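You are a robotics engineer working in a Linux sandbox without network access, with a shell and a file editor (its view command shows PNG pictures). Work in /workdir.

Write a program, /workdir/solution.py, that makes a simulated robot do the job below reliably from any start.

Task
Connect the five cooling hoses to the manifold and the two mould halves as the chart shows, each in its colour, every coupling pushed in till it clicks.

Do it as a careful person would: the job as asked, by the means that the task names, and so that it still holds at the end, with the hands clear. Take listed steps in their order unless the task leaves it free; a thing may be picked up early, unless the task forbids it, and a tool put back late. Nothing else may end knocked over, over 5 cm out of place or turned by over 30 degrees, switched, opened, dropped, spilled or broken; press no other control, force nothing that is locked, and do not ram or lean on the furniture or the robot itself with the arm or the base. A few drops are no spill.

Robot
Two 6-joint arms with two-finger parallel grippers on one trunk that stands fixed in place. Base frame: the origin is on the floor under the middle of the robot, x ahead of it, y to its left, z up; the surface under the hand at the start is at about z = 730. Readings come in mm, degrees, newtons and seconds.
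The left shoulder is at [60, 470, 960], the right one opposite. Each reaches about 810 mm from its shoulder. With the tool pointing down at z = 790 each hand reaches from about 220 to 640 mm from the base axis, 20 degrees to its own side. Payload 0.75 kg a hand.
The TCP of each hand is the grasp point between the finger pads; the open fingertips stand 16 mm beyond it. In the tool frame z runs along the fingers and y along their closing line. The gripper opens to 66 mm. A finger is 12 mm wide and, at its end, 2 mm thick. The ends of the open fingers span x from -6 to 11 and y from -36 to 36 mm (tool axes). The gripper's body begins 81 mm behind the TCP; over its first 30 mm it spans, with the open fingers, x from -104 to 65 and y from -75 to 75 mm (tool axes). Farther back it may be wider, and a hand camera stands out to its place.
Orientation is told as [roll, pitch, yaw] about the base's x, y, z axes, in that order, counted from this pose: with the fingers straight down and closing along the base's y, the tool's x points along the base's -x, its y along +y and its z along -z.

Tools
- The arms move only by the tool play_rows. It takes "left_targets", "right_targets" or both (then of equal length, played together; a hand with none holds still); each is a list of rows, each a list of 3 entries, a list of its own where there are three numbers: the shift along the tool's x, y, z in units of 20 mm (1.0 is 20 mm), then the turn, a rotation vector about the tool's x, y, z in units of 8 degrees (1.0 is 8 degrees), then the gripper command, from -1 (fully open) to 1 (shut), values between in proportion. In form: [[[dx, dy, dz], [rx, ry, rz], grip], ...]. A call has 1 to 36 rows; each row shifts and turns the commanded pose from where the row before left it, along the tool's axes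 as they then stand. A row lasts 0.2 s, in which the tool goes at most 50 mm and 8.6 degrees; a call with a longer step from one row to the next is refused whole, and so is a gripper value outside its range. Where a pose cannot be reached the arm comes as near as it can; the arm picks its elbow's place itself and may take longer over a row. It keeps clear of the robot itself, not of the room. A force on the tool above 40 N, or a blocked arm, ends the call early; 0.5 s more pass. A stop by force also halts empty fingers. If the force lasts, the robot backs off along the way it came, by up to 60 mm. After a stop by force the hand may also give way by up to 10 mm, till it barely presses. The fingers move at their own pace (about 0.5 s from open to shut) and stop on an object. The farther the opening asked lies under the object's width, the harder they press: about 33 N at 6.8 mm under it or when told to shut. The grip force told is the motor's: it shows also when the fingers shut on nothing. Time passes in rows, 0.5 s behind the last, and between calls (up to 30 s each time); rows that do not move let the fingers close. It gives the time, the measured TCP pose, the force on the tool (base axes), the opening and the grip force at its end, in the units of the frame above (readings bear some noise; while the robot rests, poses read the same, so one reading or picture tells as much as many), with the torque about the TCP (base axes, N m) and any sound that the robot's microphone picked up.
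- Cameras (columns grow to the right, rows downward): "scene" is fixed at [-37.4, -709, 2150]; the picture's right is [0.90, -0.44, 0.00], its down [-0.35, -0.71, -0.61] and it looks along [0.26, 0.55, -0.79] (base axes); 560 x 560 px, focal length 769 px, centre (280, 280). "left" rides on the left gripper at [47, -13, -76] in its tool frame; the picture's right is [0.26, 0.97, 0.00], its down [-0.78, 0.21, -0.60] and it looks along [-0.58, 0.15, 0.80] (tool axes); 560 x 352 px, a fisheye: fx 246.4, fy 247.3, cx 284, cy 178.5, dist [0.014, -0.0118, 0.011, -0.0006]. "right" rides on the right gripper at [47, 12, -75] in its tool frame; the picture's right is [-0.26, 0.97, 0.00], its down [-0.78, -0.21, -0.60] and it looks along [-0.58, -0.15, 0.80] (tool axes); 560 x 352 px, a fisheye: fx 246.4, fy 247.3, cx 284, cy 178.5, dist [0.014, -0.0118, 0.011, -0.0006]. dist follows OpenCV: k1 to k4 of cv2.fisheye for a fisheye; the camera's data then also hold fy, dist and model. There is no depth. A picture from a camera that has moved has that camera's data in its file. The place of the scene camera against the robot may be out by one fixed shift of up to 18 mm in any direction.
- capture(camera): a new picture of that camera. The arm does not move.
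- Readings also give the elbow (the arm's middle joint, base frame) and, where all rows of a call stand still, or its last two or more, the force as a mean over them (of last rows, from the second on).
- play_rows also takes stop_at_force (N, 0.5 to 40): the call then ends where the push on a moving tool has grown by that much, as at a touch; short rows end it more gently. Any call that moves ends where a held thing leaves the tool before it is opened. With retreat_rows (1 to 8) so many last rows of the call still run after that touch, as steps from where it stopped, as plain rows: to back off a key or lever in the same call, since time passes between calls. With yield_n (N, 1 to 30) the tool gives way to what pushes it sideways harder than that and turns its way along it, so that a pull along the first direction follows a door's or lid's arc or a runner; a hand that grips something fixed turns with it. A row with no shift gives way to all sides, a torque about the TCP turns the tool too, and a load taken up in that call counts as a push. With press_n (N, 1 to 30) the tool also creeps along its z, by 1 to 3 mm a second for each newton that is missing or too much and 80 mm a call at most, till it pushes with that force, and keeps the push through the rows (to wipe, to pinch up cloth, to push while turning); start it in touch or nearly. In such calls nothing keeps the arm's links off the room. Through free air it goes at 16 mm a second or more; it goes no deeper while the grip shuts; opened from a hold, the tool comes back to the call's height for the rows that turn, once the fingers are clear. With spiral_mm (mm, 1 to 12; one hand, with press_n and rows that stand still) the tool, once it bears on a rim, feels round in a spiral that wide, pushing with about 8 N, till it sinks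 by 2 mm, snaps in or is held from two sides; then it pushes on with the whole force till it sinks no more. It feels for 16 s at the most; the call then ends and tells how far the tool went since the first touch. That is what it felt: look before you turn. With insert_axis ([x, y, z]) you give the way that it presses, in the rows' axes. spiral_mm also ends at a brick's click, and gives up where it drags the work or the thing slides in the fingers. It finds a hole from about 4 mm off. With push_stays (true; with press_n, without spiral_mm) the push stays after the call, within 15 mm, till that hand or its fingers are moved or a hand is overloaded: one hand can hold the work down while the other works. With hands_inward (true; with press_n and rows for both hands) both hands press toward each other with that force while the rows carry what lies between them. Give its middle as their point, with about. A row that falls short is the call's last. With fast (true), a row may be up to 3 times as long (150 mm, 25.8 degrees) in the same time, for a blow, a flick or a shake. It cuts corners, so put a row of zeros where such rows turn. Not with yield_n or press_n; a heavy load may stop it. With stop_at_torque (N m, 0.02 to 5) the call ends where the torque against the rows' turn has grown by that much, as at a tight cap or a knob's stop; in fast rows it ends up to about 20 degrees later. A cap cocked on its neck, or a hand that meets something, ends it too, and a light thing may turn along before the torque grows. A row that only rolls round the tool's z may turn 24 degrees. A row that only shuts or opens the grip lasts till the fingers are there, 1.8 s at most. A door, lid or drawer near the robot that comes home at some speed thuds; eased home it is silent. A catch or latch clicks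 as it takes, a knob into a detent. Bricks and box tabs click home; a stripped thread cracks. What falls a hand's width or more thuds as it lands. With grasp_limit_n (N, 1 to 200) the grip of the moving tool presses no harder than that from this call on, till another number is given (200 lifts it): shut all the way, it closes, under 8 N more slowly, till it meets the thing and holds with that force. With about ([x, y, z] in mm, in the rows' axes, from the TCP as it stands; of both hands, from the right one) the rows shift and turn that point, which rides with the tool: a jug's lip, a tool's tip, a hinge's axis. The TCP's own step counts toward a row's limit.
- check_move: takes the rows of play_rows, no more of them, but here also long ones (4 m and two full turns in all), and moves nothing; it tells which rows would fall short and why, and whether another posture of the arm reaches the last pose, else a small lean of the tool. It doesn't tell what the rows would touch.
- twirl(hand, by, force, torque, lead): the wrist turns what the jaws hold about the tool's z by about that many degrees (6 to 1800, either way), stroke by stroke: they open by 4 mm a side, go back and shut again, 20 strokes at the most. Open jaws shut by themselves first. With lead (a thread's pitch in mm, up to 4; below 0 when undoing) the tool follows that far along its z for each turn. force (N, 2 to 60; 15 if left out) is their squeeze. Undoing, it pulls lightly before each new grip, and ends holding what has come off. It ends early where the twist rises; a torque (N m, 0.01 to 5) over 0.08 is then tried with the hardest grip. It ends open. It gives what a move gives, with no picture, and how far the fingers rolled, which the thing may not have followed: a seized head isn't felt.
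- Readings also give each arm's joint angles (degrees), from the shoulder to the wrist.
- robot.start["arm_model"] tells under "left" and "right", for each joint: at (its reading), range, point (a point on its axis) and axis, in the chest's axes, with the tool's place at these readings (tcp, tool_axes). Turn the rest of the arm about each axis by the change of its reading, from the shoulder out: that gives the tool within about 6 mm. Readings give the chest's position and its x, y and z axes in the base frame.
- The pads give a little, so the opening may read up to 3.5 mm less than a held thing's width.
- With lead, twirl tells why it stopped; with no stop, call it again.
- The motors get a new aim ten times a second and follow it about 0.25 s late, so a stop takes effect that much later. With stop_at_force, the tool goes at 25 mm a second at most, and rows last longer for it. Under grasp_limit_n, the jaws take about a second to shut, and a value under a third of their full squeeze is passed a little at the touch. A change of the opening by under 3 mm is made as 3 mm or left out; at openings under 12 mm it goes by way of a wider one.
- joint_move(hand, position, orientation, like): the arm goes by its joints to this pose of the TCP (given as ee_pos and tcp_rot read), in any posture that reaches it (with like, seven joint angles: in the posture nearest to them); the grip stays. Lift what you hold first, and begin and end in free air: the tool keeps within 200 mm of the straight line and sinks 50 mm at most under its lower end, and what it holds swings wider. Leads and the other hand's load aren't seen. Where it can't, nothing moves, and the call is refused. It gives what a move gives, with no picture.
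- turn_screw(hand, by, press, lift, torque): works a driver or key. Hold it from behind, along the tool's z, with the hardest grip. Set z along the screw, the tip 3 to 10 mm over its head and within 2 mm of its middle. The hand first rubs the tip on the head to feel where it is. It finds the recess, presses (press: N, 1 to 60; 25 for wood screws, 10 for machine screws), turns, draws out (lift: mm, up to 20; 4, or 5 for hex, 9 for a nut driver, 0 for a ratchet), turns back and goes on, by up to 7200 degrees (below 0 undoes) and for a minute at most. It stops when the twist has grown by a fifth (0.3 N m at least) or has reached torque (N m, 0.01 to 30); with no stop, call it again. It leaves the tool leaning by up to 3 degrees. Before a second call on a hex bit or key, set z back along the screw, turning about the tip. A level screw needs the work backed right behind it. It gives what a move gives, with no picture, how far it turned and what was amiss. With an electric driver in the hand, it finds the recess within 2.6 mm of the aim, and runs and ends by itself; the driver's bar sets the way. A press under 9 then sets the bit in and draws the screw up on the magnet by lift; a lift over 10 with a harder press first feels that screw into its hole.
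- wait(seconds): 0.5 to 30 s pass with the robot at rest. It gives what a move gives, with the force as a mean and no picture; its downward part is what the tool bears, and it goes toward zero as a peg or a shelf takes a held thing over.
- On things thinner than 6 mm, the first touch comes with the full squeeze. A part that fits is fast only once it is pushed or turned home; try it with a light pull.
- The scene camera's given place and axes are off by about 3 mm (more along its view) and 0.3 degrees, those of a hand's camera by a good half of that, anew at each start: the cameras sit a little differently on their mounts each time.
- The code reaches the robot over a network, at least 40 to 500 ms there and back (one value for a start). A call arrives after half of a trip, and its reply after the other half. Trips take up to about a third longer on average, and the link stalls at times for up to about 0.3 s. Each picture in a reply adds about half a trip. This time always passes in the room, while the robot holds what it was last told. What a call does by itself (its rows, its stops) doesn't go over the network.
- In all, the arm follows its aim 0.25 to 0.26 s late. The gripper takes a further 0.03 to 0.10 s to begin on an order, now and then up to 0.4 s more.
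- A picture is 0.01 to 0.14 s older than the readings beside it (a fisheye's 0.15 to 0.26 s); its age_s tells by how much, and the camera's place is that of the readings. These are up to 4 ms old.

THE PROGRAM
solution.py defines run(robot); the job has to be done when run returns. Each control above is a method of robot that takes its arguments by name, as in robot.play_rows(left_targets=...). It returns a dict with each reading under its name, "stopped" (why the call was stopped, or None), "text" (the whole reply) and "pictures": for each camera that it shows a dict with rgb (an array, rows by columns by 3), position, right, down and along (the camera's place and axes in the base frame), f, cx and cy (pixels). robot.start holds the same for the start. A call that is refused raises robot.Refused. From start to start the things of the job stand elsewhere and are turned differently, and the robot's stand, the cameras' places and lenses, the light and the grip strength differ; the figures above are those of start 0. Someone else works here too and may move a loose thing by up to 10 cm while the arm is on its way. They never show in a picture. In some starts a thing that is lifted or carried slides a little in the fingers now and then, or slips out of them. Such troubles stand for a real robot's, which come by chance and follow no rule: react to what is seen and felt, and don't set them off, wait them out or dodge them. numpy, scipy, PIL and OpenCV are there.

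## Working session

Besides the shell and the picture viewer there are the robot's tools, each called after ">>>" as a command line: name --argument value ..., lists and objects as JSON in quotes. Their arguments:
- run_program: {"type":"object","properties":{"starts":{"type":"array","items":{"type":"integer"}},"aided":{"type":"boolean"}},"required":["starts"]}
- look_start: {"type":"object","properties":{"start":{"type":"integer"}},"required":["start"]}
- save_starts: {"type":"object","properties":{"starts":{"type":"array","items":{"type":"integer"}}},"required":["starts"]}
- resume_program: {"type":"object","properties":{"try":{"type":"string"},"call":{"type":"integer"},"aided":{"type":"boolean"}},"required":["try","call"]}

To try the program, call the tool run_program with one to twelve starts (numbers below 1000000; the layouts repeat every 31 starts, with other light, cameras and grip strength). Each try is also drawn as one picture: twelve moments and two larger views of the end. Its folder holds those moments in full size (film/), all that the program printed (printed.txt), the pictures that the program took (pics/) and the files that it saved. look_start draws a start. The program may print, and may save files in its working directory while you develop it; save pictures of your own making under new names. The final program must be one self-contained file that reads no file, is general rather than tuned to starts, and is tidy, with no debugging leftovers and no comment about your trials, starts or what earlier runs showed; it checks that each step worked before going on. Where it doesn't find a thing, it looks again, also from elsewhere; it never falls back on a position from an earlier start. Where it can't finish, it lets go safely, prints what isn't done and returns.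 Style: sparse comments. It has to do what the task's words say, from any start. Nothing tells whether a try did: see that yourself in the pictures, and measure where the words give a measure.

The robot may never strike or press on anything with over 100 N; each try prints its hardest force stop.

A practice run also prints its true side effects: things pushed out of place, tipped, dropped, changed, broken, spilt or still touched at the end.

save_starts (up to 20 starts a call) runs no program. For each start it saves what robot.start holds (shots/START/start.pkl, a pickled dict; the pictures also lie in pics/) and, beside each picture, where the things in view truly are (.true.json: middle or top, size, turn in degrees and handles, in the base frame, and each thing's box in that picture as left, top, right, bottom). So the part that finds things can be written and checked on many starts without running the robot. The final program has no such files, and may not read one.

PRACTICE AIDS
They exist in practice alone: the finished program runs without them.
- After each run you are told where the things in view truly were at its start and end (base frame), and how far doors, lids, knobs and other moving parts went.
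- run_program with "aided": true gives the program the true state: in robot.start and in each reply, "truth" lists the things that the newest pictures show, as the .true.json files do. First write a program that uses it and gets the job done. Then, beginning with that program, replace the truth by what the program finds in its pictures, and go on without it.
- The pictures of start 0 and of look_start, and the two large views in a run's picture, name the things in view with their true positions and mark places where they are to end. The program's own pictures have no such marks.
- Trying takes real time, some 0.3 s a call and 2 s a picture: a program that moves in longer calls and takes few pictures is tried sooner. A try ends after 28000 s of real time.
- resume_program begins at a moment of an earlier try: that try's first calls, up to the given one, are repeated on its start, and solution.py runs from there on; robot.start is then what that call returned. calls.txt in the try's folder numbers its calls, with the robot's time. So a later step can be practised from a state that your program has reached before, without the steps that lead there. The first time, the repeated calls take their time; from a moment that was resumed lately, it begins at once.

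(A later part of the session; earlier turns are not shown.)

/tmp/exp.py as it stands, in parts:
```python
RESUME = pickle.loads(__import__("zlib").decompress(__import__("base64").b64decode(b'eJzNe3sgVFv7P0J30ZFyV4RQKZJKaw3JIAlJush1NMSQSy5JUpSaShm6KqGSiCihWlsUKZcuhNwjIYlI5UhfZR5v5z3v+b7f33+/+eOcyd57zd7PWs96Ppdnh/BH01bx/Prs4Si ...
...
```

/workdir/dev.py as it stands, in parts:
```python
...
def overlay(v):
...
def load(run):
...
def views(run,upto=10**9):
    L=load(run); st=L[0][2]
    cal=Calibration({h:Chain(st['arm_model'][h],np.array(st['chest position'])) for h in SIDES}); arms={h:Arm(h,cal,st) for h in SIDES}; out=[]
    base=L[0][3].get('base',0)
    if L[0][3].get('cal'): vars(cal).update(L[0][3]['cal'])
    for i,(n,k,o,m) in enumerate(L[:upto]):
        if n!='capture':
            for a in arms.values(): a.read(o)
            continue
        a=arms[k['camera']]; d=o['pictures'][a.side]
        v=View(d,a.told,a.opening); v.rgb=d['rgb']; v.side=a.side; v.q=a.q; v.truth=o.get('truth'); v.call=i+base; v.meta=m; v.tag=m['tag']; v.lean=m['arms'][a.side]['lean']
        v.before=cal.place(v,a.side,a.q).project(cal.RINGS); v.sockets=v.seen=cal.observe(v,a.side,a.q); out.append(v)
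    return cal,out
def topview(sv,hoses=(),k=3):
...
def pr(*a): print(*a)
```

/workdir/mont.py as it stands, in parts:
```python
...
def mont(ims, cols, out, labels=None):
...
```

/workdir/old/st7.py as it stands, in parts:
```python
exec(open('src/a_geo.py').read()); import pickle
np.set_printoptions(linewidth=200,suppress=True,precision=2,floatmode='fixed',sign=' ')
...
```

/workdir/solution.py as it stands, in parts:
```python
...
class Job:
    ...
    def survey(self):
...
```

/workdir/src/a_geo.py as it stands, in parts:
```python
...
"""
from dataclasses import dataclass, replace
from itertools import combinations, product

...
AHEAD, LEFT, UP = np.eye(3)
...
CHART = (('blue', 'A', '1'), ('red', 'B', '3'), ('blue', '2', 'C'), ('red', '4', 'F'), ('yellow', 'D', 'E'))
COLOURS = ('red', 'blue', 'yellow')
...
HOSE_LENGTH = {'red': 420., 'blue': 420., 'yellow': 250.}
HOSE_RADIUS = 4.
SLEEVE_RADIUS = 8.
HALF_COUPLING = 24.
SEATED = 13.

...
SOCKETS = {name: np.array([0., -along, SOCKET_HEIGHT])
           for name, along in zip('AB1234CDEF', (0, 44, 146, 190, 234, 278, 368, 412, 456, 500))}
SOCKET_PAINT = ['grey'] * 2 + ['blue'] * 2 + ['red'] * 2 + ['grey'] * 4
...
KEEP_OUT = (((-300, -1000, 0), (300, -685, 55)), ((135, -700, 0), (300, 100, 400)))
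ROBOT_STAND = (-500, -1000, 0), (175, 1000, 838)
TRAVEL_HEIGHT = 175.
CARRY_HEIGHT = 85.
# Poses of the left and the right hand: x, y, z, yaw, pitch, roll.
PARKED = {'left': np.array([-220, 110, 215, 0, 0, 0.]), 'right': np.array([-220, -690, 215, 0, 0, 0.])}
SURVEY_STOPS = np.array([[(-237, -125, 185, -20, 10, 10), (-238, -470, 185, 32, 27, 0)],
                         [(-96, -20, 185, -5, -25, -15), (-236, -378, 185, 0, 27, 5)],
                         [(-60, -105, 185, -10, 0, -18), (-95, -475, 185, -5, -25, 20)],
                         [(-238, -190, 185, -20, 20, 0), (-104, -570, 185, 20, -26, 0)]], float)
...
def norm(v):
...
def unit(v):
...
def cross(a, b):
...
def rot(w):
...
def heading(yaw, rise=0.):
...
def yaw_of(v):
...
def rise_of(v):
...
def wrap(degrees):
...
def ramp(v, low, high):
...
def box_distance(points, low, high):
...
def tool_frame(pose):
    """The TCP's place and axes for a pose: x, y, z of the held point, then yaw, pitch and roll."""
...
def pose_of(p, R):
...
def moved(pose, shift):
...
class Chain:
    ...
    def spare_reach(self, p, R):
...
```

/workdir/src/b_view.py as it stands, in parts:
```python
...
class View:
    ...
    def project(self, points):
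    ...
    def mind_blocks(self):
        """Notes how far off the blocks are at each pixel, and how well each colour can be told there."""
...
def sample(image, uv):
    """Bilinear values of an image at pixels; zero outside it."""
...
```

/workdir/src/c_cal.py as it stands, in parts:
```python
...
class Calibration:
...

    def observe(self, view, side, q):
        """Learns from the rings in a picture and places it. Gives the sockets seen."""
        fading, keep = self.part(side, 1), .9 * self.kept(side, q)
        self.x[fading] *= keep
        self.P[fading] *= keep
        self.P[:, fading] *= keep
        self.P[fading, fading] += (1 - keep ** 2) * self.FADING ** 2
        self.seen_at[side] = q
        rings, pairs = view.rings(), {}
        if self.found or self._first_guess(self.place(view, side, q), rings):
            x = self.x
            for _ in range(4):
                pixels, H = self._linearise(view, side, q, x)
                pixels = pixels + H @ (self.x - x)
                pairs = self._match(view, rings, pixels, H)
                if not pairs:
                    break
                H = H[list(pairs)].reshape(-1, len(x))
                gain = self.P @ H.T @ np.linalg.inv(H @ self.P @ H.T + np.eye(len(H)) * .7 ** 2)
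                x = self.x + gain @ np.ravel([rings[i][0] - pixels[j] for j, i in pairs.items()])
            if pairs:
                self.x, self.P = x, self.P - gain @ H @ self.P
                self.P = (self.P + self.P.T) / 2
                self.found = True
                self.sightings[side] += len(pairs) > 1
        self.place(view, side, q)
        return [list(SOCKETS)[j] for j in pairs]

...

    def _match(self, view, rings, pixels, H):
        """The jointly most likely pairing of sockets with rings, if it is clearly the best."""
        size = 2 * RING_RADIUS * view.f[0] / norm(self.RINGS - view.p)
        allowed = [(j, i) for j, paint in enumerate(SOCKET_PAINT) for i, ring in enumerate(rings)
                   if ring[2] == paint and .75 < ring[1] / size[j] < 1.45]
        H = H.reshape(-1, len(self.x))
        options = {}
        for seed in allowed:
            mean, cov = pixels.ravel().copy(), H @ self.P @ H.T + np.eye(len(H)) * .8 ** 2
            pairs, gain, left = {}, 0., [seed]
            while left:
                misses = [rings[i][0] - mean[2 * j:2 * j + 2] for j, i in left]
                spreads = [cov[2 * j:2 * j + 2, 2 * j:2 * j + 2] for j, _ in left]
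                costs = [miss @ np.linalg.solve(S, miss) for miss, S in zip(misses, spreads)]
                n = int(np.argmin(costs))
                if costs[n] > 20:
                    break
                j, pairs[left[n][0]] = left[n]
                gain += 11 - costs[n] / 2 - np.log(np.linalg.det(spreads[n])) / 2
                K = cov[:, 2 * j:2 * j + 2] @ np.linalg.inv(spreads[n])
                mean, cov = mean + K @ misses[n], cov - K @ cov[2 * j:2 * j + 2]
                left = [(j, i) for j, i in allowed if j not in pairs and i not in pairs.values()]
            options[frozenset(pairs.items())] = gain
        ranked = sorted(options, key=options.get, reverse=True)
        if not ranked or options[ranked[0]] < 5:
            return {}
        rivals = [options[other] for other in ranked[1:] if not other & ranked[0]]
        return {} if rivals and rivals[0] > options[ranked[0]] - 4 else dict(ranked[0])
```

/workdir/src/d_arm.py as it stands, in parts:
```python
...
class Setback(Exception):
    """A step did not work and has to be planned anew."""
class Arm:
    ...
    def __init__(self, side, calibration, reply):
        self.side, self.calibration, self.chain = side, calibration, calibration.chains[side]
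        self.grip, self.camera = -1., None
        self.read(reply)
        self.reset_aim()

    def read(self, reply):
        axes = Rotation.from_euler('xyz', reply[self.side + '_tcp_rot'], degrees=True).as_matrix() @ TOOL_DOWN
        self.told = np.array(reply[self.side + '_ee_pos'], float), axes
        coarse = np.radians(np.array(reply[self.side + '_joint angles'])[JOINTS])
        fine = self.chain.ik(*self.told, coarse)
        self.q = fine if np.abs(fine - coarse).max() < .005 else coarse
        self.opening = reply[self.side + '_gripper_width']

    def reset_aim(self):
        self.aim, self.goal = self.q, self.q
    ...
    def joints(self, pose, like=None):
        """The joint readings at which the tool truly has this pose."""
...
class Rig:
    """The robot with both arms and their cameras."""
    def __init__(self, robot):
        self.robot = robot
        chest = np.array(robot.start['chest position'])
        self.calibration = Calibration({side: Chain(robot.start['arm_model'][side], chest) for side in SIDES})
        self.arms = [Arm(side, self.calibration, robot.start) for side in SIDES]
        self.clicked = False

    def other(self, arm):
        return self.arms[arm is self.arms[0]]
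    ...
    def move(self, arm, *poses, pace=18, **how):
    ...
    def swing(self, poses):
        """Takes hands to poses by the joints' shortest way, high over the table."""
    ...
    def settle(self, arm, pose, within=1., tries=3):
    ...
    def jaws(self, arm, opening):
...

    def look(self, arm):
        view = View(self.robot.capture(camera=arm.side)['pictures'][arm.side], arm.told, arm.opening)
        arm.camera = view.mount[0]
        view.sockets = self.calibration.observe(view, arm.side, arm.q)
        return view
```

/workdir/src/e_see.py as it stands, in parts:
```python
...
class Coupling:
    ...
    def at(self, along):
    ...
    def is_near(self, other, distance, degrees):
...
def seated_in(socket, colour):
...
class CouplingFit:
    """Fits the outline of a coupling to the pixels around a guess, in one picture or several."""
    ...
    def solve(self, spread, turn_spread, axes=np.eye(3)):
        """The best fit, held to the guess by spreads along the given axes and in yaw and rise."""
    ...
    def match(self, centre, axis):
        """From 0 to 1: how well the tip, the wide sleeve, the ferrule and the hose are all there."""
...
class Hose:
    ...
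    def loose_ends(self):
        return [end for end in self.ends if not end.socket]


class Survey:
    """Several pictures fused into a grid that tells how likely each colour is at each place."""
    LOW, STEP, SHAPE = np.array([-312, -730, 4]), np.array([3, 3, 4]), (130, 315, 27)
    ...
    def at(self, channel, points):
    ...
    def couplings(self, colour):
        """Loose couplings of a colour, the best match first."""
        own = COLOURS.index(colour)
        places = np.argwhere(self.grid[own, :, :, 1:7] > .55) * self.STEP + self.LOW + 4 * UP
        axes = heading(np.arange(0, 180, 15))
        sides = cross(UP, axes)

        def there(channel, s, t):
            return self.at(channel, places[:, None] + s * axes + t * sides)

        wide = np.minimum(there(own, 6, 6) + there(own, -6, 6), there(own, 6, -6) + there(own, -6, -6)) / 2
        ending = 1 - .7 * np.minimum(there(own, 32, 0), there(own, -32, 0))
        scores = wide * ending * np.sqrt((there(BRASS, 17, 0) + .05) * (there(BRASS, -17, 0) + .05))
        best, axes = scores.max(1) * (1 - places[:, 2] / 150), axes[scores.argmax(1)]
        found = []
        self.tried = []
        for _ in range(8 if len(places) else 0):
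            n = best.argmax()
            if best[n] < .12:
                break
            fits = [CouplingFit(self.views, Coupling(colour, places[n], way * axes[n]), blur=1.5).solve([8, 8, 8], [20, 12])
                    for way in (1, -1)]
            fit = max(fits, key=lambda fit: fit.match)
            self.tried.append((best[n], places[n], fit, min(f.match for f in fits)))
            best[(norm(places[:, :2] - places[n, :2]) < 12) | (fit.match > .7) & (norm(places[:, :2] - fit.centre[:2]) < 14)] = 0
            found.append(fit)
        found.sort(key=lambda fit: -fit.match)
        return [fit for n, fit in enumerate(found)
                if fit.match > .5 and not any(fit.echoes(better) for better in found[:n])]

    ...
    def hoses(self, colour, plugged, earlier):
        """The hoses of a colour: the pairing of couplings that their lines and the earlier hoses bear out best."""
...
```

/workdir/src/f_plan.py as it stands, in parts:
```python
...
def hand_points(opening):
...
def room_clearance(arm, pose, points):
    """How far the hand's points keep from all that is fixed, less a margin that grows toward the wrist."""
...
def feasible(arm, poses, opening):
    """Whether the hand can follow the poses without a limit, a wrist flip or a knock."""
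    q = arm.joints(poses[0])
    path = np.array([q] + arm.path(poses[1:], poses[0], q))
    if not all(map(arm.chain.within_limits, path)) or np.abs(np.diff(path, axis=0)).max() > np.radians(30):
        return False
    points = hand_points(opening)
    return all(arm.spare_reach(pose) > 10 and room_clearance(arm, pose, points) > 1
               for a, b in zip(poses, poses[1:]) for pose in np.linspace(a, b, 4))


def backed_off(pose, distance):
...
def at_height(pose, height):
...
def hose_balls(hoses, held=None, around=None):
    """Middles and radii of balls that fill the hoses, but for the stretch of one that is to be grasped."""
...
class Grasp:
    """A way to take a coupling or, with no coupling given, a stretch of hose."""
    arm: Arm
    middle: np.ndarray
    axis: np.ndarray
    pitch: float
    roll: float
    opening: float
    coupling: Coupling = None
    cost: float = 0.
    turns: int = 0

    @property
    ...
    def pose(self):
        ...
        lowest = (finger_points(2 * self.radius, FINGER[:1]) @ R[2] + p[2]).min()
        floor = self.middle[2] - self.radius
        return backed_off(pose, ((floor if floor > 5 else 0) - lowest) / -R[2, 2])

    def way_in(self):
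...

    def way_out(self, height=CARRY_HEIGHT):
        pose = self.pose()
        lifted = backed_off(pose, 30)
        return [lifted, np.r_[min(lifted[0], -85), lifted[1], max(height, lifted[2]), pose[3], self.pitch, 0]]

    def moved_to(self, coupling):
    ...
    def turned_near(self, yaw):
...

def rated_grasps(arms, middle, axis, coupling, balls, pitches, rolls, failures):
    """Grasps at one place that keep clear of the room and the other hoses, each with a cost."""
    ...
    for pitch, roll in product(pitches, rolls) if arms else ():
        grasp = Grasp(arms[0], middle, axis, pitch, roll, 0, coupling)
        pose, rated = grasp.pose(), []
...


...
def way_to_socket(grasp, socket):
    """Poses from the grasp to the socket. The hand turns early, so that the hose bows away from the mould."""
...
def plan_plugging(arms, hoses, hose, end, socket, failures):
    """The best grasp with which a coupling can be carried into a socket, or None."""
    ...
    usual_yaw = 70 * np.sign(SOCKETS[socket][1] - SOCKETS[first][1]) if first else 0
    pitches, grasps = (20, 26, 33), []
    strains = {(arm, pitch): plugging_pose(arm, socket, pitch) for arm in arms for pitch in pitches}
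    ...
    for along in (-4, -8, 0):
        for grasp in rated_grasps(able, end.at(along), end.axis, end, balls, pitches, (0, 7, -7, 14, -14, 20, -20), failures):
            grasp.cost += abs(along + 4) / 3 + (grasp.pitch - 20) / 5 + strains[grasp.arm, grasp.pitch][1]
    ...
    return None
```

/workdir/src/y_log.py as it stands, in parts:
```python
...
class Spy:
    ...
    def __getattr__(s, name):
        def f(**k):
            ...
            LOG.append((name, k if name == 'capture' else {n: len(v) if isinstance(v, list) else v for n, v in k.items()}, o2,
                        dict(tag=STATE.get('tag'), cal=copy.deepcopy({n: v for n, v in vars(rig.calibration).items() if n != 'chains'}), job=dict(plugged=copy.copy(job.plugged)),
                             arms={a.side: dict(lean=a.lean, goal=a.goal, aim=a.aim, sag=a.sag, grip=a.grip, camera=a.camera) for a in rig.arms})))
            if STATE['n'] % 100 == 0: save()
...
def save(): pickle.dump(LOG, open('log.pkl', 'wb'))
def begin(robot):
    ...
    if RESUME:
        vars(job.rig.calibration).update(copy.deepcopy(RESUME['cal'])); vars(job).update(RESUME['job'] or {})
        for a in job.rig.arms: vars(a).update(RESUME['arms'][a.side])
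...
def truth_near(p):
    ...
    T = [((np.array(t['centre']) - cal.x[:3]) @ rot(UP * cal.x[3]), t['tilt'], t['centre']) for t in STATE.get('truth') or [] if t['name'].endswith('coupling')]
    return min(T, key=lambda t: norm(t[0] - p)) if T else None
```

View /workdir/v/a.png

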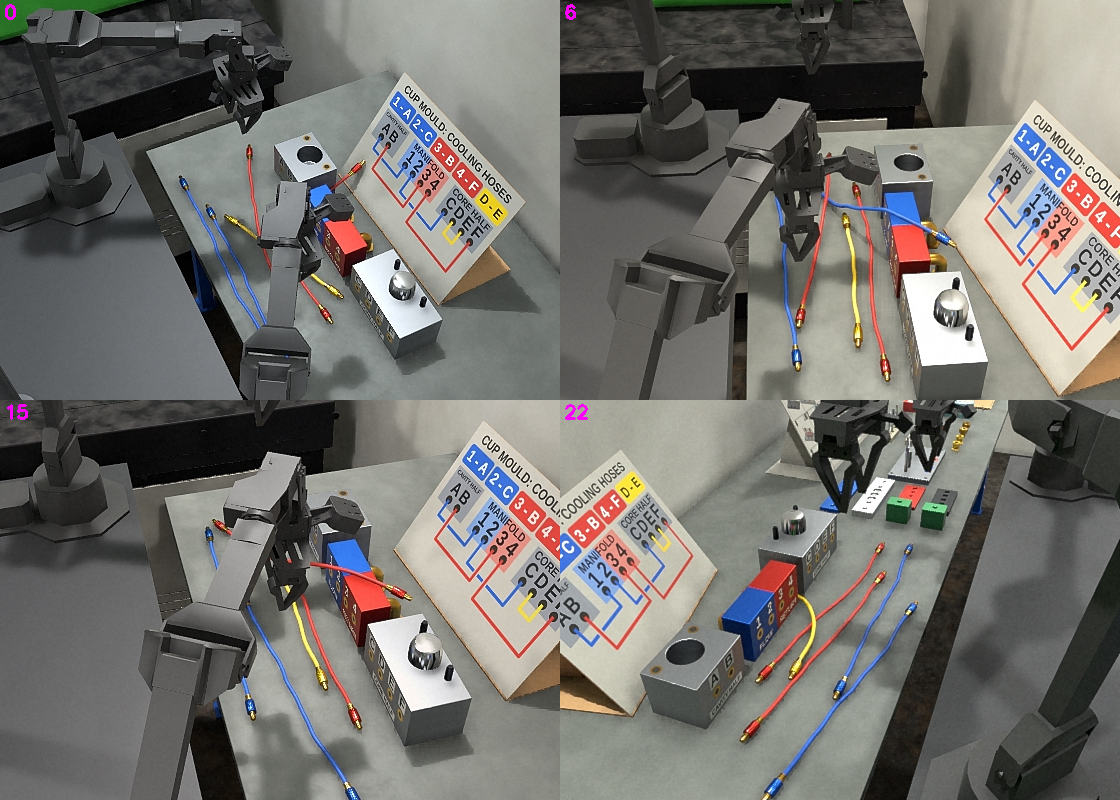

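```bash
cd /workdir && cp -r src old/src_1926 && python3 - <<'E'
import re
def sub(f,a,b,n=1):
    s=open(f).read(); assert s.count(a)>=1,(f,a); open(f,'w').write(s.replace(a,b) if n==0 else s.replace(a,b,n))
sub('src/a_geo.py',"SEATED = 13.","SEATED = 14.")
sub('src/a_geo.py',"np.array([-220, -690, 215, 0, 0, 0.])","np.array([-220, -800, 215, 0, 0, 0.])")
sub('src/a_geo.py',"TRAVEL_HEIGHT = 175.","TABLE_TOP = (-255, -660), (0, 165)\nLAY_DOWN = (-225, -600), (-60, 110)\nTRAVEL_HEIGHT = 175.")
sub('src/c_cal.py',"def observe(self, view, side, q):\n        \"\"\"Learns from the rings in a picture and places it. Gives the sockets seen.\"\"\"",
 "def observe(self, view, side, q, taken):\n        \"\"\"Learns from the rings of the empty sockets in a picture and places it. Gives the sockets seen.\"\"\"")
sub('src/c_cal.py',"pairs = self._match(view, rings, pixels, H)","pairs = self._match(view, rings, pixels, H, taken)")
sub('src/c_cal.py',"def _match(self, view, rings, pixels, H):","def _match(self, view, rings, pixels, H, taken):")
sub('src/c_cal.py',"""        allowed = [(j, i) for j, paint in enumerate(SOCKET_PAINT) for i, ring in enumerate(rings)
                   if ring[2] == paint and .75 < ring[1] / size[j] < 1.45]""",
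"""        allowed = [(j, i) for j, socket in enumerate(SOCKETS) for i, ring in enumerate(rings)
                   if socket not in taken and ring[2] == SOCKET_PAINT[j] and .75 < ring[1] / size[j] < 1.45]""")
sub('src/d_arm.py',"self.grip, self.camera = -1., None","self.grip, self.laden, self.camera = -1., False, None")
sub('src/d_arm.py',"        self.clicked = False\n","        self.clicked = False\n        self.plugged = set()\n")
sub('src/d_arm.py',"""    def look(self, arm):
""","""    def look(self, arm, *taken):
""")
sub('src/d_arm.py',"observe(view, arm.side, arm.q)\n        return view","observe(view, arm.side, arm.q, self.plugged | set(taken))\n        return view.mind_blocks()")
sub('src/d_arm.py',"""        self.opening = reply[self.side + '_gripper_width']
""","""        self.opening = reply[self.side + '_gripper_width']
        self.force = np.array(reply[self.side + '_contact_force'])
""")
sub('src/e_see.py',"""        places = np.argwhere(self.grid[own, :, :, 1:7] > .55) * self.STEP + self.LOW + 4 * UP
""","""        places = np.argwhere(self.grid[own, :, :, 1:7] > .55) * self.STEP + self.LOW + 4 * UP
        places = places[box_distance(places, *KEEP_OUT[0]) > 0]
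""")
sub('src/e_see.py',"range(8 if len(places) else 0)","range(10 if len(places) else 0)")
sub('src/e_see.py',"if fit.match > .5 and not any","if fit.match > .5 and fit.centre[2] < 34 and not any")
sub('src/e_see.py',"""        return [end for end in self.ends if not end.socket]
""","""        return [end for end in self.ends if not end.socket]

    def sockets(self):
        return [end.socket for end in self.ends if end.socket]
""")
sub('src/f_plan.py',"""    arm: Arm
    middle""","""    arm: Arm
    colour: str
    middle""")
sub('src/f_plan.py',"floor = self.middle[2] - self.radius\n","floor = self.middle[2] - (SLEEVE_RADIUS if self.coupling else HOSE_RADIUS + 4)\n")
sub('src/f_plan.py',"def rated_grasps(arms, middle, axis,","def rated_grasps(arms, colour, middle, axis,")
sub('src/f_plan.py',"Grasp(arms[0], middle, axis,","Grasp(arms[0], colour, middle, axis,")
sub('src/f_plan.py',"""        for grasp in rated_grasps(able, end.at(along), end.axis, end, balls, pitches, (0, 7, -7, 14, -14, 20, -20), failures):""",
"""        for grasp in rated_grasps(able, end.colour, end.at(along), end.axis, end, balls, pitches, rolls, failures):""")
sub('src/f_plan.py',"pitches, grasps = (20, 26, 33), []","pitches, rolls, grasps = (20, 26, 33), (0, 7, -7, 14, -14, 20, -20), []")
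sub('src/f_plan.py',"""    def way_out(self, height=CARRY_HEIGHT):
        pose = self.pose()
        lifted = backed_off(pose, 30)
        return [lifted, np.r_[min(lifted[0], -85), lifted[1], max(height, lifted[2]), pose[3], self.pitch, 0]]""",
"""    def way_out(self):
        pose = self.pose()
        lifted = backed_off(pose, 30)
        return [lifted, np.r_[min(lifted[0], -85), lifted[1], max(CARRY_HEIGHT, lifted[2]), pose[3], self.pitch, 0]]""")
sub('src/f_plan.py',"""    q = arm.joints(poses[0])
    path =""","""    if min(map(arm.spare_reach, poses)) < 10:
        return False
    q = arm.joints(poses[0])
    path =""")
open('src/f_plan.py','a').write('''

def finished_loop(colour, sockets):
    """Roughly where a hose runs once both its ends are plugged, seen from above."""
    a, b = (SOCKETS[socket][:2] - [SEATED + HALF_COUPLING, 0] for socket in sockets)
    depth, bulge = .52 * HOSE_LENGTH[colour], unit(a - b) * (230 - norm(a - b)) / 3
    t = np.linspace(0, 1, 50)[:, None]
    return a * (1 - t) ** 2 * (1 + 2 * t) + b * t ** 2 * (3 - 2 * t) + 3 * t * (1 - t) * ((1 - 2 * t) * bulge - [depth, 0])


class Shift:
    """Plans how to lay an end of a hose where it lies clear and can be plugged from."""

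    def __init__(self, arms, hoses, hose, which, socket, failures):
        self.arms, self.hoses, self.hose, self.socket, self.failures = arms, hoses, hose, socket, failures
        self.line = hose.line[::-1] if which else hose.line
        self.end = hose.ends[which] if which < len(hose.ends) else None
        self.tethered = bool(hose.sockets())

    def grasps(self, survey):
        """Grasps on the coupling or on the hose behind it, each with the way and the distance to the coupling."""
        line, colour = self.line, self.hose.colour
        seen = survey.at(COLOURS.index(colour), line.copy()) > .6
        places = [(self.end.at(-4), self.end.axis, 4, self.end)] if self.end else []
        places += [(line[n], unit(line[n - 2] - line[n + 2]), HALF_COUPLING + n * Survey.STRIDE, None)
                   for n in range(2, len(line) - 8, 2) if seen[n - 1:n + 2].all()][:9]
        options = []
        for (middle, toward, ahead, coupling), way in product(places, (1, -1)):
            balls = hose_balls(self.hoses, self.hose, middle)
            grasps = list(rated_grasps(self.arms, colour, middle, way * toward, coupling, balls, (0, 20), (0, 13, -13, 26, -26), self.failures))
            for grasp in sorted(grasps, key=lambda grasp: grasp.cost)[:4]:
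                options.append((grasp.cost + ahead / 25, grasp.turned_near(0), toward, ahead))
        return [option[1:] for option in sorted(options, key=lambda option: option[0])]

    def places(self, grasp, toward, ahead):
        """Where the grasped point may go and by how much it turns, the best first."""
        options = np.mgrid[-240:-50:15, -640:140:15, -120:121:15].reshape(3, -1).T.astype(float)
        points, turns = options[:, :2], options[:, 2]
        axes = heading(yaw_of(toward) + turns)[:, :2]
        centres = points + ahead * axes
        now, far = grasp.middle[:2], self.line[-1, :2]
        chords, length = norm(far - points), HOSE_LENGTH[self.hose.colour] + HALF_COUPLING - ahead
        pushed = np.maximum(norm(far - now) - chords, 0)
        bend_now, bends = wrap(yaw_of(toward) - yaw_of(now - far)), wrap(yaw_of(axes) - yaw_of(points - far))
        others = cKDTree(hose_balls([hose for hose in self.hoses if hose is not self.hose])[:, :2])
        room = np.min([others.query(centres + along * axes)[0] for along in (-20, 0, 20)], 0)
        costs = (norm(points - now) / 50 + np.abs(turns) / 40 + (pushed / 60) ** 2 + np.abs(centres[:, 1] - SOCKETS[self.socket][1]) / 300
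                 + ((bends - bends.clip(*sorted((0, bend_now)))) / 25) ** 2
                 + 9 * ramp(room, 30 + ahead / 8, 6) ** 2 + 2 * ramp(others.query(points)[0], 22, 6))
        for place in [now + ahead * toward[:2]] + [old.middle[:2] for old in self.failures]:
            costs += 5 * ramp(norm(centres - place), 45, 20)
        if self.tethered:
            costs += 10 * np.maximum(chords - max(length - 25, norm(far - now)), 0)
        else:
            slid = far + pushed[:, None] * unit(far - self.line[-4, :2])
            costs += np.maximum(box_distance(slid, *TABLE_TOP) - max(box_distance(far, *TABLE_TOP), 0), 0) / 4
        costs += np.maximum(box_distance(centres, *LAY_DOWN), 0)
        return options[np.argsort(costs)[:min(250, np.sum(costs < 25))]]

    def can_plug(self, end):
        def can(arm, turn):
            grasp = Grasp(arm, end.colour, end.centre, heading(yaw_of(end.axis) + turn), 26, 0, 16, end).turned_near(0)
            return arm.spare_reach(grasp.pose()) > 30 and feasible(arm, grasp.way_in() + way_to_socket(grasp, self.socket), 16)
        return any(can(arm, -15) and can(arm, 15) for arm in self.arms)

    def way(self, grasp, toward, ahead, place):
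        """The end is drawn back along the hose, out from where it lies, and only then carried aside."""
        lifted, high = grasp.way_out()
        drawn = moved(high, -heading(yaw_of(toward)) * np.clip(ahead - 30, 0, 130 if self.line[:, 0].max() > 0 else 40))
        drawn[:2] = drawn[:2].clip(np.add(TABLE_TOP[0], 15), np.subtract(TABLE_TOP[1], (70, 15)))
        over = np.r_[place[:2], high[2], high[3] + place[2], high[4:]]
        return [lifted, drawn, over, at_height(over, 30)]

    def plan(self, survey):
        """A grasp and the poses to follow with it, or None."""
        grasps = (option for option in self.grasps(survey) if feasible(option[0].arm, option[0].way_in(), option[0].opening))
        second_best = None
        for grasp, toward, ahead in islice(grasps, 6):
            for place in self.places(grasp, toward, ahead):
                axis = heading(yaw_of(toward) + place[2])
                useful = self.can_plug(Coupling(grasp.colour, np.r_[place[:2], SLEEVE_RADIUS] + ahead * axis, axis))
                way = self.way(grasp, toward, ahead, place)
                if (useful or not second_best) and feasible(grasp.arm, grasp.way_in() + way, 16):
                    second_best = grasp, way
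                    if useful:
                        return grasp, way
        return second_best
''')
sub('src/a_geo.py',"from itertools import combinations, product","from itertools import combinations, islice, product")
E
cat > src/g_act.py <<'E'


# ---------------------------------------------------------------- handling the hoses

def sighted(view, grasp):
    """The grasp, moved to where a close picture shows the thing."""
    if grasp.coupling:
        guess = grasp.coupling
        if guess.centre[2] < 14 and abs(rise_of(guess.axis)) < 8:
            guess = replace(guess, centre=np.r_[guess.centre[:2], SLEEVE_RADIUS], axis=heading(yaw_of(guess.axis)))
        seen = CouplingFit([view], guess).solve([5, 5, 2], [8, 3])
        pr('hover', seen.centre, seen.centre - grasp.coupling.centre, '%.0f %.0f m %.2f' % (yaw_of(seen.axis), rise_of(seen.axis), seen.match), truth_near(seen.centre))
        if seen.match > .4 and seen.is_near(grasp.coupling, 14, 20):
            return grasp.moved_to(seen)
    else:
        offsets = np.outer(np.arange(-14, 14.1, .5), unit(cross(UP, grasp.axis)))
        strips = grasp.middle + offsets[:, None] + np.outer(np.arange(-12, 13, 3), grasp.axis)
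        shown = sample(view.maps, view.project(strips))[..., COLOURS.index(grasp.colour)].mean(1)
        shown = ndi.gaussian_filter1d(shown, 5, mode='constant')
        best = np.argmax(shown - norm(offsets) / 60)
        pr('hover hose', offsets[best], '%.2f' % shown[best])
        if shown[best] > .45:
            return replace(grasp, middle=grasp.middle + offsets[best])
    raise Setback('it is not where it was')


def pick(rig, grasp):
    """Looks at the thing from close by, lowers the fingers round it and shuts them. Gives the grasp as made."""
    arm, other = grasp.arm, rig.other(grasp.arm)
    above, hover, _ = grasp.way_in()
    arm.grip = 1 - grasp.opening / 33
    rig.swing({arm: above, other: PARKED[other.side]})
    rig.move(arm, hover, rest=2)
    for _ in range(2):
        grasp = sighted(rig.look(arm), grasp)
        rig.move(arm, backed_off(grasp.pose(), 24), rest=2)
    pose = grasp.pose()
    rig.settle(arm, backed_off(pose, 22))
    for distance, allowed in ((6, 4.5), (-2.5, 7 + abs(grasp.roll) / 8)):
        goal = backed_off(pose, distance)
        rig.move(arm, goal, free=False, pace=5)
        pr('down', (arm.pose() - goal), arm.force)
        if arm.pose()[2] > goal[2] + allowed:
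            raise Setback('the fingers came down on something')
    rig.jaws(arm, 0 if grasp.coupling else 3)
    pr('shut', arm.opening, arm.pose() - pose, arm.force)
    if not -3.6 < arm.opening - 2 * grasp.radius < 1:
        raise Setback('the fingers did not shut on it')
    arm.laden = True
    return grasp


def lower(rig, arm):
    """Lowers a hand by steps, till the fingers are on the table or on what lies there."""
    pose = arm.pose()
    for height in (22, 15, 9):
        rig.move(arm, at_height(pose, height), free=False, pace=8)
        if arm.pose()[2] > height + 4:
            return


def let_go(rig, arm):
    """Opens the fingers and draws the hand up out of the hoses."""
    rig.jaws(arm, max(25, arm.opening))
    arm.laden = False
    clear = backed_off(arm.pose(), 45)
    rig.move(arm, clear, at_height(clear, max(clear[2], TRAVEL_HEIGHT)), pace=14)


class Plugging:
    """Brings the coupling in a hand into a socket by sight and pushes it home."""
    NUDGES = ((0, 0), (0, 0), (0, 2.5), (0, -2.5), (2.5, 0), (-2.5, 0), (0, 4.5), (0, -4.5))

    def __init__(self, rig, grasp, socket):
        self.rig, self.arm, self.socket = rig, grasp.arm, socket
        self.way = way_to_socket(grasp, socket)
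        p, R = tool_frame(grasp.pose())
        self.held = self.taken = replace(grasp.coupling, centre=(grasp.coupling.centre - p) @ R, axis=grasp.coupling.axis @ R)
        self.tip_error = np.zeros(3)

    def tip(self):
        p, R = tool_frame(self.arm.pose())
        return p + R @ (self.held.at(HALF_COUPLING) + self.tip_error) - SOCKETS[self.socket]

    def pose_for(self, *tip):
        """The hand's pose with the coupling along the socket's axis and its tip so far from the mouth."""
        R = tool_frame(self.way[-1])[1]
        R = rot(cross(R @ self.held.axis, AHEAD)) @ R
        return pose_of(SOCKETS[self.socket] + tip - R @ (self.held.at(HALF_COUPLING) + self.tip_error), R)

    def look(self):
        """Sees how the coupling sits in the fingers. Tells whether the socket was seen too."""
        if self.arm.opening < 11:
            raise Setback('the coupling slipped out')
        view = self.rig.look(self.arm)
        p, R = view.tool
        guess = replace(self.taken, centre=p + R @ self.taken.centre, axis=R @ self.taken.axis)
        seen = CouplingFit([view], guess, blur=.6, between_fingers=True).solve([2, 1.5, .25], [1, .3], R)
        self.held = replace(seen, centre=(seen.centre - p) @ R, axis=seen.axis @ R)
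        pr('held', self.held.centre, 'from', self.taken.centre, 'ang', np.degrees(np.arcsin(self.held.axis[1:])), 'm %.2f' % seen.match, view.sockets, 'now', self.tip(), truth_near(seen.centre))
        if seen.match < .2:
            raise Setback('the coupling is not seen in the fingers')
        return self.socket in view.sockets

    def line_up(self):
        for n, tip in enumerate(((-24, 0, -4), (-16, 0, -7), (-24, 0, -9), (-30, 5, -2), (-20, -5, -8))):
            self.rig.move(self.arm, self.pose_for(*tip), rest=2)
            if self.look() and n:
                break
        else:
            raise Setback('the socket is not seen')
        if room_clearance(self.arm, self.pose_for(4, 0, 0), hand_points(15)) < 0:
            raise Setback('the coupling sits too deep in the fingers')

    def press(self, pose, forces):
        """Pushes harder by steps, till the coupling clicks."""
        for force in forces:
            if self.rig.clicked or self.arm.force[0] < -34:
                return
            self.rig.move(self.arm, np.r_[self.arm.pose()[0] + 1, pose[1:]], free=False, force=force * AHEAD)
            pr('push', force, self.tip(), self.arm.force)

    def enter(self, across):
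        """Tells whether the tip found the socket's mouth."""
        rig, arm = self.rig, self.arm
        rig.move(arm, self.pose_for(-8, *across))
        for depth in (-6, -4.5, -3.5):
            rig.move(arm, self.pose_for(depth, *across))
            pr('near', self.tip())
            if depth > -6 and norm(self.tip()[1:] - across) < .7:
                break
        pose = self.pose_for(3, *across)
        rig.move(arm, pose, free=False, pace=2)
        pr('touch', self.tip(), arm.force)
        self.press(pose, (4, 9, 14))
        entered = self.tip()[0] >= 4 or rig.clicked
        if entered:
            self.press(pose, (19, 23, 26))
        return entered

    def press_on_ferrule(self):
        """Takes the coupling behind its sleeve, where it cannot slide, and pushes harder. Tells whether it was home before."""
        rig, arm = self.rig, self.arm
        rig.move(arm, arm.pose(), free=False)
        rig.jaws(arm, 23)
        arm.laden = False
        guess = Coupling(self.held.colour, SOCKETS[self.socket] - 20 * AHEAD, AHEAD)
        seen = CouplingFit([rig.look(arm, self.socket)], guess, blur=.6, between_fingers=True).solve([4, 1, .3], [2, 1])
        pr('in socket', seen.centre - SOCKETS[self.socket], 'm %.2f' % seen.match, truth_near(seen.centre))
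        if seen.match < .2:
            raise Setback('the coupling fell out of the socket')
        pose = np.r_[seen.at(-21), self.pose_for(0, 0, 0)[3:]]
        rig.move(arm, pose, pace=6)
        rig.settle(arm, pose)
        rig.jaws(arm, 0)
        pr('ferrule', arm.opening, arm.pose() - pose)
        arm.laden = True
        self.press(np.r_[0, SOCKETS[self.socket][1:], pose[3:]], (8, 16, 22, 26, 30, 33))
        return seen.centre[0] > -SEATED - 2.5

    def bears_pull(self):
        rig, arm = self.rig, self.arm
        rig.move(arm, arm.pose(), free=False)
        pose = arm.pose()
        rig.move(arm, moved(pose, -AHEAD), free=False, force=-7 * AHEAD)
        pr('pull', arm.pose() - pose, arm.force)
        holds = arm.pose()[0] > pose[0] - 3.5
        rig.move(arm, arm.pose(), free=False)
        return holds

    def find_mouth(self):
        for across in self.NUDGES:
            self.line_up()
            if self.enter(across):
                return
            # The tip met the face, which tells how far from the camera it truly is.
            sight = unit(self.held.at(HALF_COUPLING) - self.arm.camera)
            self.tip_error -= sight * np.clip(self.tip()[0] - 1, -4, 4) / (tool_frame(self.arm.pose())[1] @ sight)[0]
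            self.rig.move(self.arm, self.pose_for(-10, 0, 0), pace=4)
        raise Setback('the coupling does not go in')

    def run(self):
        rig = self.rig
        rig.move(self.arm, *self.way[:-1], pace=12)
        rig.clicked, home = False, []
        try:
            self.find_mouth()
            while not rig.clicked and len(home) < 3:
                home.append(self.press_on_ferrule())
        except Setback:
            if not rig.clicked:
                raise
        if not (rig.clicked or all(home[1:])) or not self.bears_pull():
            raise Setback('the coupling does not latch')
        rig.plugged.add(self.socket)
        self.arm.laden = False
E
cat > src/h_job.py <<'E'


# ---------------------------------------------------------------- the job

class Job:
    ROUNDS = 45

    def __init__(self, robot):
        self.rig = Rig(robot)
        self.plugged = self.rig.plugged
        self.hoses, self.failures = [], []
        self.survey = None
        self.vain_rounds = 0

    def find_mould(self):
        """Looks for the manifold's rings from several places, then shows the sockets to both hands."""
        rig = self.rig
        left, right = rig.arms
        for x, y, pitch in ((350, 220, 5), (300, 100, 5), (400, 320, 5), (280, 200, 25), (420, 120, 20), (300, 380, 20), (400, 20, 10)):
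            rig.swing({left: np.array([x, y, 210, 0, pitch, 0.]), right: np.array([330, -300, 210, 0, 5, 0.])})
            rig.look(left)
            if rig.calibration.found:
                self.tour(SURVEY_STOPS[::-1])
                return

    def tour(self, stops):
        views = []
        for arm in self.rig.arms:
            arm.grip = -1.
        for stop in stops:
            self.rig.swing(dict(zip(self.rig.arms, stop)))
            views += [self.rig.look(arm) for arm in self.rig.arms]
        return views

    def look_round(self):
        """Surveys the table, from other places after rounds that brought nothing."""
        aside = (0, 0, 35, -35)[self.vain_rounds % 4]
        self.survey = Survey(self.tour(SURVEY_STOPS + aside * np.array([0, 1, 0, -.25, 0, 0])))
        self.hoses = [hose for colour in COLOURS for hose in self.survey.hoses(colour, self.plugged, self.hoses)]
        show(self)

    def sockets_for(self, hose):
        """The sockets for a hose's first and second end."""
        links = [sockets for colour, *sockets in CHART if colour == hose.colour]
        if hose.sockets():
            return next(link for a, b in links for link in ([a, b], [b, a]) if link[0] == hose.ends[0].socket)
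        links = [sockets for sockets in links if not self.plugged & set(sockets)]
        mates = [other for other in self.hoses if other.colour == hose.colour and other is not hose and not other.sockets()]
        sockets = links[-any(other.line[:, 1].mean() > hose.line[:, 1].mean() for other in mates)]
        return sockets if hose.line[0, 1] > hose.line[-1, 1] else sockets[::-1]

    def try_plugging(self, hoses):
        """Plugs the end that is easiest to take, draws its hose out and leaves the fewest ends covered."""
        options = []
        for hose in hoses:
            sockets = self.sockets_for(hose)
            if hose.sockets() and not hose.sure:
                continue
            grasps = {n: plan_plugging(self.rig.arms, self.hoses, hose, end, sockets[n], self.failures)
                      for n, end in enumerate(hose.ends) if not end.socket}
            loop = finished_loop(hose.colour, sockets)
            covered = sum(ramp(norm(loop - end.centre[:2]).min(), 40, 20) for other in self.hoses if other is not hose for end in other.loose_ends())
            cost = 2.5 * covered + 3 * (None in grasps.values()) + 3 * (not hose.sure) + 6 * (len(hose.ends) < 2) - hose.line[:, 0].mean() / 40
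            spans = [norm(hose.line[n - 1] - SOCKETS[sockets[n]]) for n in (0, 1)]
            pr('  option', hose.colour, [(sockets[n], g and (g.arm.side, round(float(g.cost), 1))) for n, g in grasps.items()], 'covers %.1f cost %.1f' % (covered, cost), np.array(spans))
            options += [(cost + grasp.cost + (max(spans) - spans[n]) / 25, grasp, sockets[n]) for n, grasp in grasps.items() if grasp]
        if options:
            _, grasp, socket = min(options, key=lambda option: option[0])
            pr('PLUG', grasp.colour, socket, grasp.arm.side, grasp.pose(), grasp.opening, tag('plug' + socket))
            self.failures.append(grasp)
            Plugging(self.rig, pick(self.rig, grasp), socket).run()
            self.failures.pop()
            self.vain_rounds = 0
        return bool(options)

    def try_shifting(self, hoses):
        """Lays an end that is hidden, hemmed in or out of reach at a better place."""
        for hose in hoses:
            which = 1 if hose.sockets() or len(hose.ends) < 2 else int(hose.line[-1, 0] > hose.line[0, 0]) ^ self.vain_rounds // 3 % 2
            plan = Shift(self.rig.arms, self.hoses, hose, which, self.sockets_for(hose)[which], self.failures).plan(self.survey)
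            if plan:
                grasp, way = plan
                pr('SHIFT', hose.colour, which, grasp.arm.side, grasp.coupling is not None, grasp.pose(), grasp.opening, 'by', way[1], 'to', way[-1], tag('shift'))
                self.failures.append(grasp)
                pick(self.rig, grasp)
                self.rig.move(grasp.arm, *way, pace=10)
                lower(self.rig, grasp.arm)
                grasp.arm.laden = False
                return True
        return False

    def step(self):
        """Finishes a hose that is begun and frees those caught behind the sockets' face, before it begins another."""
        self.vain_rounds += 1
        unfinished = [hose for hose in self.hoses if len(hose.sockets()) < 2]
        begun = [hose for hose in unfinished if hose.sockets()]
        urgent = begun + [hose for hose in unfinished if hose.line[:, 0].max() > 5] if self.vain_rounds % 5 else []
        return self.try_plugging(begun) or self.try_shifting(urgent) or self.try_plugging(unfinished) or self.try_shifting(unfinished)

    def clear_hands(self):
        """Lays down what a hand still holds, and lifts both hands clear."""
        for arm in self.rig.arms:
            if arm.laden:
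                with suppress(Setback):
                    pose = arm.pose()
                    back = np.r_[min(pose[0], -110), pose[1:4], 20, 0]
                    self.rig.move(arm, moved(pose, (back[0] - pose[0]) / 3 * AHEAD), back, at_height(back, 30), pace=8, free=False)
                    lower(self.rig, arm)
            for _ in range(3):
                if arm.laden or arm.pose()[2] < TRAVEL_HEIGHT - 25:
                    with suppress(Setback):
                        let_go(self.rig, arm)

    def work(self):
        for _ in range(self.ROUNDS):
            try:
                if not self.rig.calibration.found:
                    self.find_mould()
                    continue
                tag('survey')
                self.look_round()
                if len(self.plugged) == len(SOCKETS):
                    return
                self.step()
            except Setback as setback:
                print('Setback:', setback)
                pr('SETBACK', setback)
            self.clear_hands()
E
sed -i 's/^from dataclasses import/from contextlib import suppress\nfrom dataclasses import/' src/a_geo.py
cat > src/z_run.py <<'E'
def run(robot):
    job = begin(robot)
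    try:
        job.work()
        pr('END', sorted(job.plugged))
    except Exception: pr(traceback.format_exc())
    finally: save()
E
python3 - <<'E'
def sub(f,a,b):
    s=open(f).read(); assert a in s,(f,a); open(f,'w').write(s.replace(a,b))
sub('/workdir/src/y_log.py',"job=dict(plugged=copy.copy(job.plugged))","job=dict(plugged=copy.copy(job.plugged), vain_rounds=job.vain_rounds)")
sub('/workdir/src/y_log.py',"grip=a.grip, camera","grip=a.grip, laden=a.laden, camera")
sub('/workdir/src/y_log.py',"vars(job).update(RESUME['job'] or {})","vars(job).update(RESUME['job'] or {}); job.rig.plugged = job.plugged")
sub('/workdir/src/y_log.py',"    return min(T, key=lambda t: norm(t[0] - p)) if T else None","""    if T:
        t = min(T, key=lambda t: norm(t[0] - p)); return 'TRUE %s tilt %s' % (t[0] - p, t[1])
    return ''
def tag(name):
    STATE['k'] = STATE.get('k', 0) + (name == 'survey'); STATE['tag'] = '%s_%d' % (name, STATE['k'])
    return 'cpu %.0f' % time.process_time()
def show(job):
    sv = job.survey
    pr('survey', STATE['k'], sv.margins, 'cpu %.0f' % time.process_time())
    for h in job.hoses:
        if len(h.sockets()) < 2: pr('  ', h.colour, h.sure, *['%s %.0f m%.2f' % (e.socket or e.centre, yaw_of(e.axis), e.match) for e in h.ends], h.line[-1] if len(h.ends) < 2 else '')
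    out = []
    for c, *ss in CHART:
        for s in ss:
            if s in job.plugged:
                f = CouplingFit(sv.views, seated_in(s, c), blur=1.5).solve([3, 3, 3], [2, 2]); out.append('%s %s %.2f' % (s, f.centre - SOCKETS[s], f.match))
    if out: pr('   seated', *out)
    g = np.moveaxis(sv.grid[..., :2].max(-1), 0, -1); k = 3
    im = np.clip(g @ np.array([[0, 0, 255], [255, 60, 0], [0, 255, 255]], np.float32), 0, 255).astype(np.uint8)
    im = cv2.resize(im[::-1, ::-1], None, fx=k, fy=k)
    px = lambda p: np.int32((np.array(sv.SHAPE[:2]) - .5 - (p[..., :2] - sv.LOW[:2]) / 3) * k)[..., ::-1]
    for h in job.hoses:
        cv2.polylines(im, [px(h.line)], False, dict(red=(180, 180, 255), blue=(255, 220, 150), yellow=(255, 255, 255))[h.colour], 2 if len(h.sockets()) == 2 else 1)
        for a in h.ends: cv2.arrowedLine(im, tuple(px(a.at(-24))), tuple(px(a.at(24))), (255, 0, 255), 2)
    cv2.imwrite('top%02d.png' % STATE['k'], im)""")
sub('/workdir/dev.py',"v.sockets=v.seen=cal.observe(v,a.side,a.q); out.append(v)","v.plugged=m['job']['plugged']; v.sockets=v.seen=cal.observe(v,a.side,a.q,v.plugged); out.append(v)")
E
sh mk.sh src/z_run.py; cat > t4.py <<'E'
exec(open('dev.py').read())
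def tag(n): return ''
def show(j): pass
class Done(Exception): pass
def pick(rig,g): raise Done
def mkjob(run,tg,k=0):
    cal,V=views(run); L=load(run); st=L[0][2]
    class R: start=st
    job=Job(R); vars(job.rig.calibration).update({k:v for k,v in vars(cal).items() if k!='chains'})
    S=[v.mind_blocks() for v in V if v.tag==tg]; job.plugged|=S[0].plugged if hasattr(S[0],'plugged') else set()
    job.survey=Survey(S); job.hoses=[h for c in COLOURS for h in job.survey.hoses(c,job.plugged,[])]
    for h in job.hoses: pr('  ', h.colour, h.sure, *['%s %.0f m%.2f' % (e.socket or e.centre, yaw_of(e.axis), e.match) for e in h.ends], h.line[-1] if len(h.ends) < 2 else '')
    return job
if __name__=='__main__':
  ims=[]
  for a in sys.argv[1:]:
    job=mkjob(*a.split(':')); t=time.time()
    try: print(job.step())
    except Done: pass
    print('time',time.time()-t); ims.append(topview(job.survey,job.hoses))
  mont(ims,1,'v/a.png')
E
sed -i "s/v.plugged=m\['job'\]\['plugged'\]/v.plugged=m.get('job',{}).get('plugged',set())/" dev.py
python3 t4.py 011_start0:survey1 011_start22:survey1 013_start7:survey0
```

```text
   red True [ -80.7 -376.9   11.4] -87 m1.06 [ 75.  -90.4 118. ]
   red True [-144.3 -333.7   10.9] -98 m1.06 [-32.2 115.9   8.5] 65 m0.95 
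   blue True [-192.9  -18.4   10.3] 88 m1.06 [-198.5 -483.2   12. ] -91 m1.06 
   blue True [-222.5 -372.6   11.6] -91 m1.05 [-217.2   91.7   10.4] 89 m0.99 
   yellow True [-156.1  -62.5   10. ] 115 m1.07 [ -36.9 -333.3   10. ] -67 m1.06 
SHIFT red 1 left False [ -42.1 -144.4    7.7   45.7   20.     0. ] 22.0 by [-175.8 -244.8   85.    45.7   20.     0. ] to [ -75.  -145.    30.   105.7   20.     0. ] 
time 0.6779024600982666
   red True [ -99.7 -554.1    9.7] -92 m1.06 [-32.8 -93.8   9.3] 81 m1.06 
   red True [-67.   23.5   8.2] 79 m1.06 [-134.  -438.6    7.8] -98 m1.06 
   blue True [-163.4 -572.2    8.6] -90 m1.06 [-166.5 -104.9   11.1] 90 m0.98 
   blue True [-224.5 -354.6    9.2] -100 m1.05 [-144.   103.5    9.1] 79 m0.92 
   yellow True [ -77.  -120.3   10. ] 93 m1.06 [  53.3 -326.3   10.7]
SHIFT yellow 1 left False [ -34.  -286.3    9.1  -50.9   24.4   13. ] 22.0 by [-144.2 -207.6   85.   -50.9   20.     0. ] to [-195.  -310.    30.   -95.9   20.     0. ] 
time 0.7449507713317871
   red True [-36.4 -15.7  11.5] 89 m1.06 [ -36.1 -458.6   12.2]
   red True [-118.7   -4.    12.2] 88 m1.06 [-132.3 -468.9    9.5] -93 m1.05 
   blue True [-188.    15.4   12.3] 90 m1.05 [-177.4 -425.5    4. ]
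   blue True [-226.4  -18.4   11.7] 90 m1.04 [-217.6 -483.8    4.7] -89 m0.68 
   yellow True [-85.2 -74.3  12.3] 88 m1.06 [ -90.9 -372.2   10.6] -91 m0.99 
  option red [('4', ('left', 3.1))] covers 1.0 cost 9.5 [187.3 463. ]
  option red [('B', ('left', 1.1)), ('3', ('left', 3.3))] covers 1.1 cost 5.9 [424.7 240.8]
  option blue [('A', ('left', 1.1))] covers 2.0 cost 15.6 [462.9 235.3]
  option blue [('2', ('left', 1.1)), ('C', ('right', 3.5))] covers 1.0 cost 8.1 [348.7 398. ]
  option yellow [('D', ('left', 5.1)), ('E', ('left', 8.4))] covers 1.0 cost 4.7 [116.8 369.5]
PLUG red B left [-118.8   -6.3    7.7   87.6   20.8    0. ] 30.0 
time 2.8419442176818848
```

```bash
cd /workdir && cat > t2.py <<'E'
exec(open('dev.py').read())
cal,V=views('013_start7')
for v in V[:18]: print(v.call,v.side,v.tag,v.seen,[np.round(v.before[list(SOCKETS).index(s)]-v.project(SOCKETS[s]),1) for s in v.seen][:2])
S=[v.mind_blocks() for v in V if v.tag=='survey0']
sv=Survey(S); H=[]
for c in COLOURS[:2]:
    H+=sv.hoses(c,set(),[])
    for b,p,f,m2 in sv.tried:
        F=CouplingFit(S,f,blur=1.5); F.match(f.centre,f.axis)
        print(c,'%.2f'%b,f.centre,'%.0f %.0f'%(yaw_of(f.axis),rise_of(f.axis)),'m %.2f %.2f'%(f.match,m2),np.int32(np.array(F.shares)*100))
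im=np.vstack([np.hstack([overlay(S[i])[:280] for i in (1,3)]),np.hstack([overlay(S[i])[:280] for i in (5,7)])])
mont([im,topview(sv,H)],1,'v/a.png')
E
python3 t2.py
```

```text
2 left None ['B', '2', '1', '3'] [array([-209. , -429.4]), array([-194.9, -353.4])]
4 left None ['2', '1', 'C', '3', '4'] [array([ 0., -1.]), array([ 0.2, -1.2])]
5 right None [] []
7 left None [] []
8 right None [] []
10 left None [] []
11 right None ['F', 'E', '4', 'D', 'C'] [array([ 4.6, -3.7]), array([ 3.9, -5.2])]
13 left None ['B', '1', '4', '2', '3'] [array([-0.1,  0.6]), array([0.1, 0.7])]
14 right None ['C', 'E', '4', 'D'] [array([0.5, 3.1]), array([-0.1,  2.8])]
16 left survey0 ['B', '1', '4', '2', '3'] [array([-0.1, -0.1]), array([-0. , -0.1])]
17 right survey0 ['C', 'E', '4', 'D'] [array([-0.1, -0.2]), array([-0.3, -0.2])]
19 left survey0 [] []
20 right survey0 ['F', 'E', 'B', 'D', 'C'] [array([-0. , -1.1]), array([-0.2, -1.3])]
22 left survey0 [] []
23 right survey0 [] []
25 left survey0 ['1', 'C', '3', '2', '4'] [array([ 0.3, -0. ]), array([ 0.1, -0.1])]
26 right survey0 [] []
29 left plug0 ['B'] [array([2.1, 1.4])]
red 0.78 [-36.4 -15.7  11.5] 89 -1 m 1.06 0.05 [125 108 140 112 104]
red 0.69 [-118.7   -4.    12.2] 88 1 m 1.06 0.05 [122 108 141 108 104]
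red 0.61 [-132.3 -468.9    9.5] -93 2 m 1.05 0.05 [108 100  99 111 104]
red 0.45 [ -33.6 -486.     8.9] -85 -5 m 0.42 0.04 [ 86  82  73  87 104]
red 0.12 [ -32.9 -486.7    8.2] -89 0 m 0.40 0.04 [ 90  83  77  80 104]
blue 0.61 [-188.2   15.4   12.5] 91 0 m 1.05 0.05 [106 100 108 107 104]
blue 0.59 [-226.4  -18.4   11.7] 90 -1 m 1.04 0.05 [118  99 114 106 104]
blue 0.46 [-217.6 -483.8    4.7] -89 -2 m 0.68 0.04 [ 98  89  87  94 104]
blue 0.42 [-176.9 -449.3    5.5] -88 -1 m 0.46 0.03 [ 84  84  74  94 104]
blue 0.13 [  44.5 -678.9   35.6] -2 -9 m 0.12 0.03 [ 62 114  12  81  95]
blue 0.13 [-188.    15.4   12.3] 90 -0 m 1.05 0.06 [107  97 108 107 104]
```

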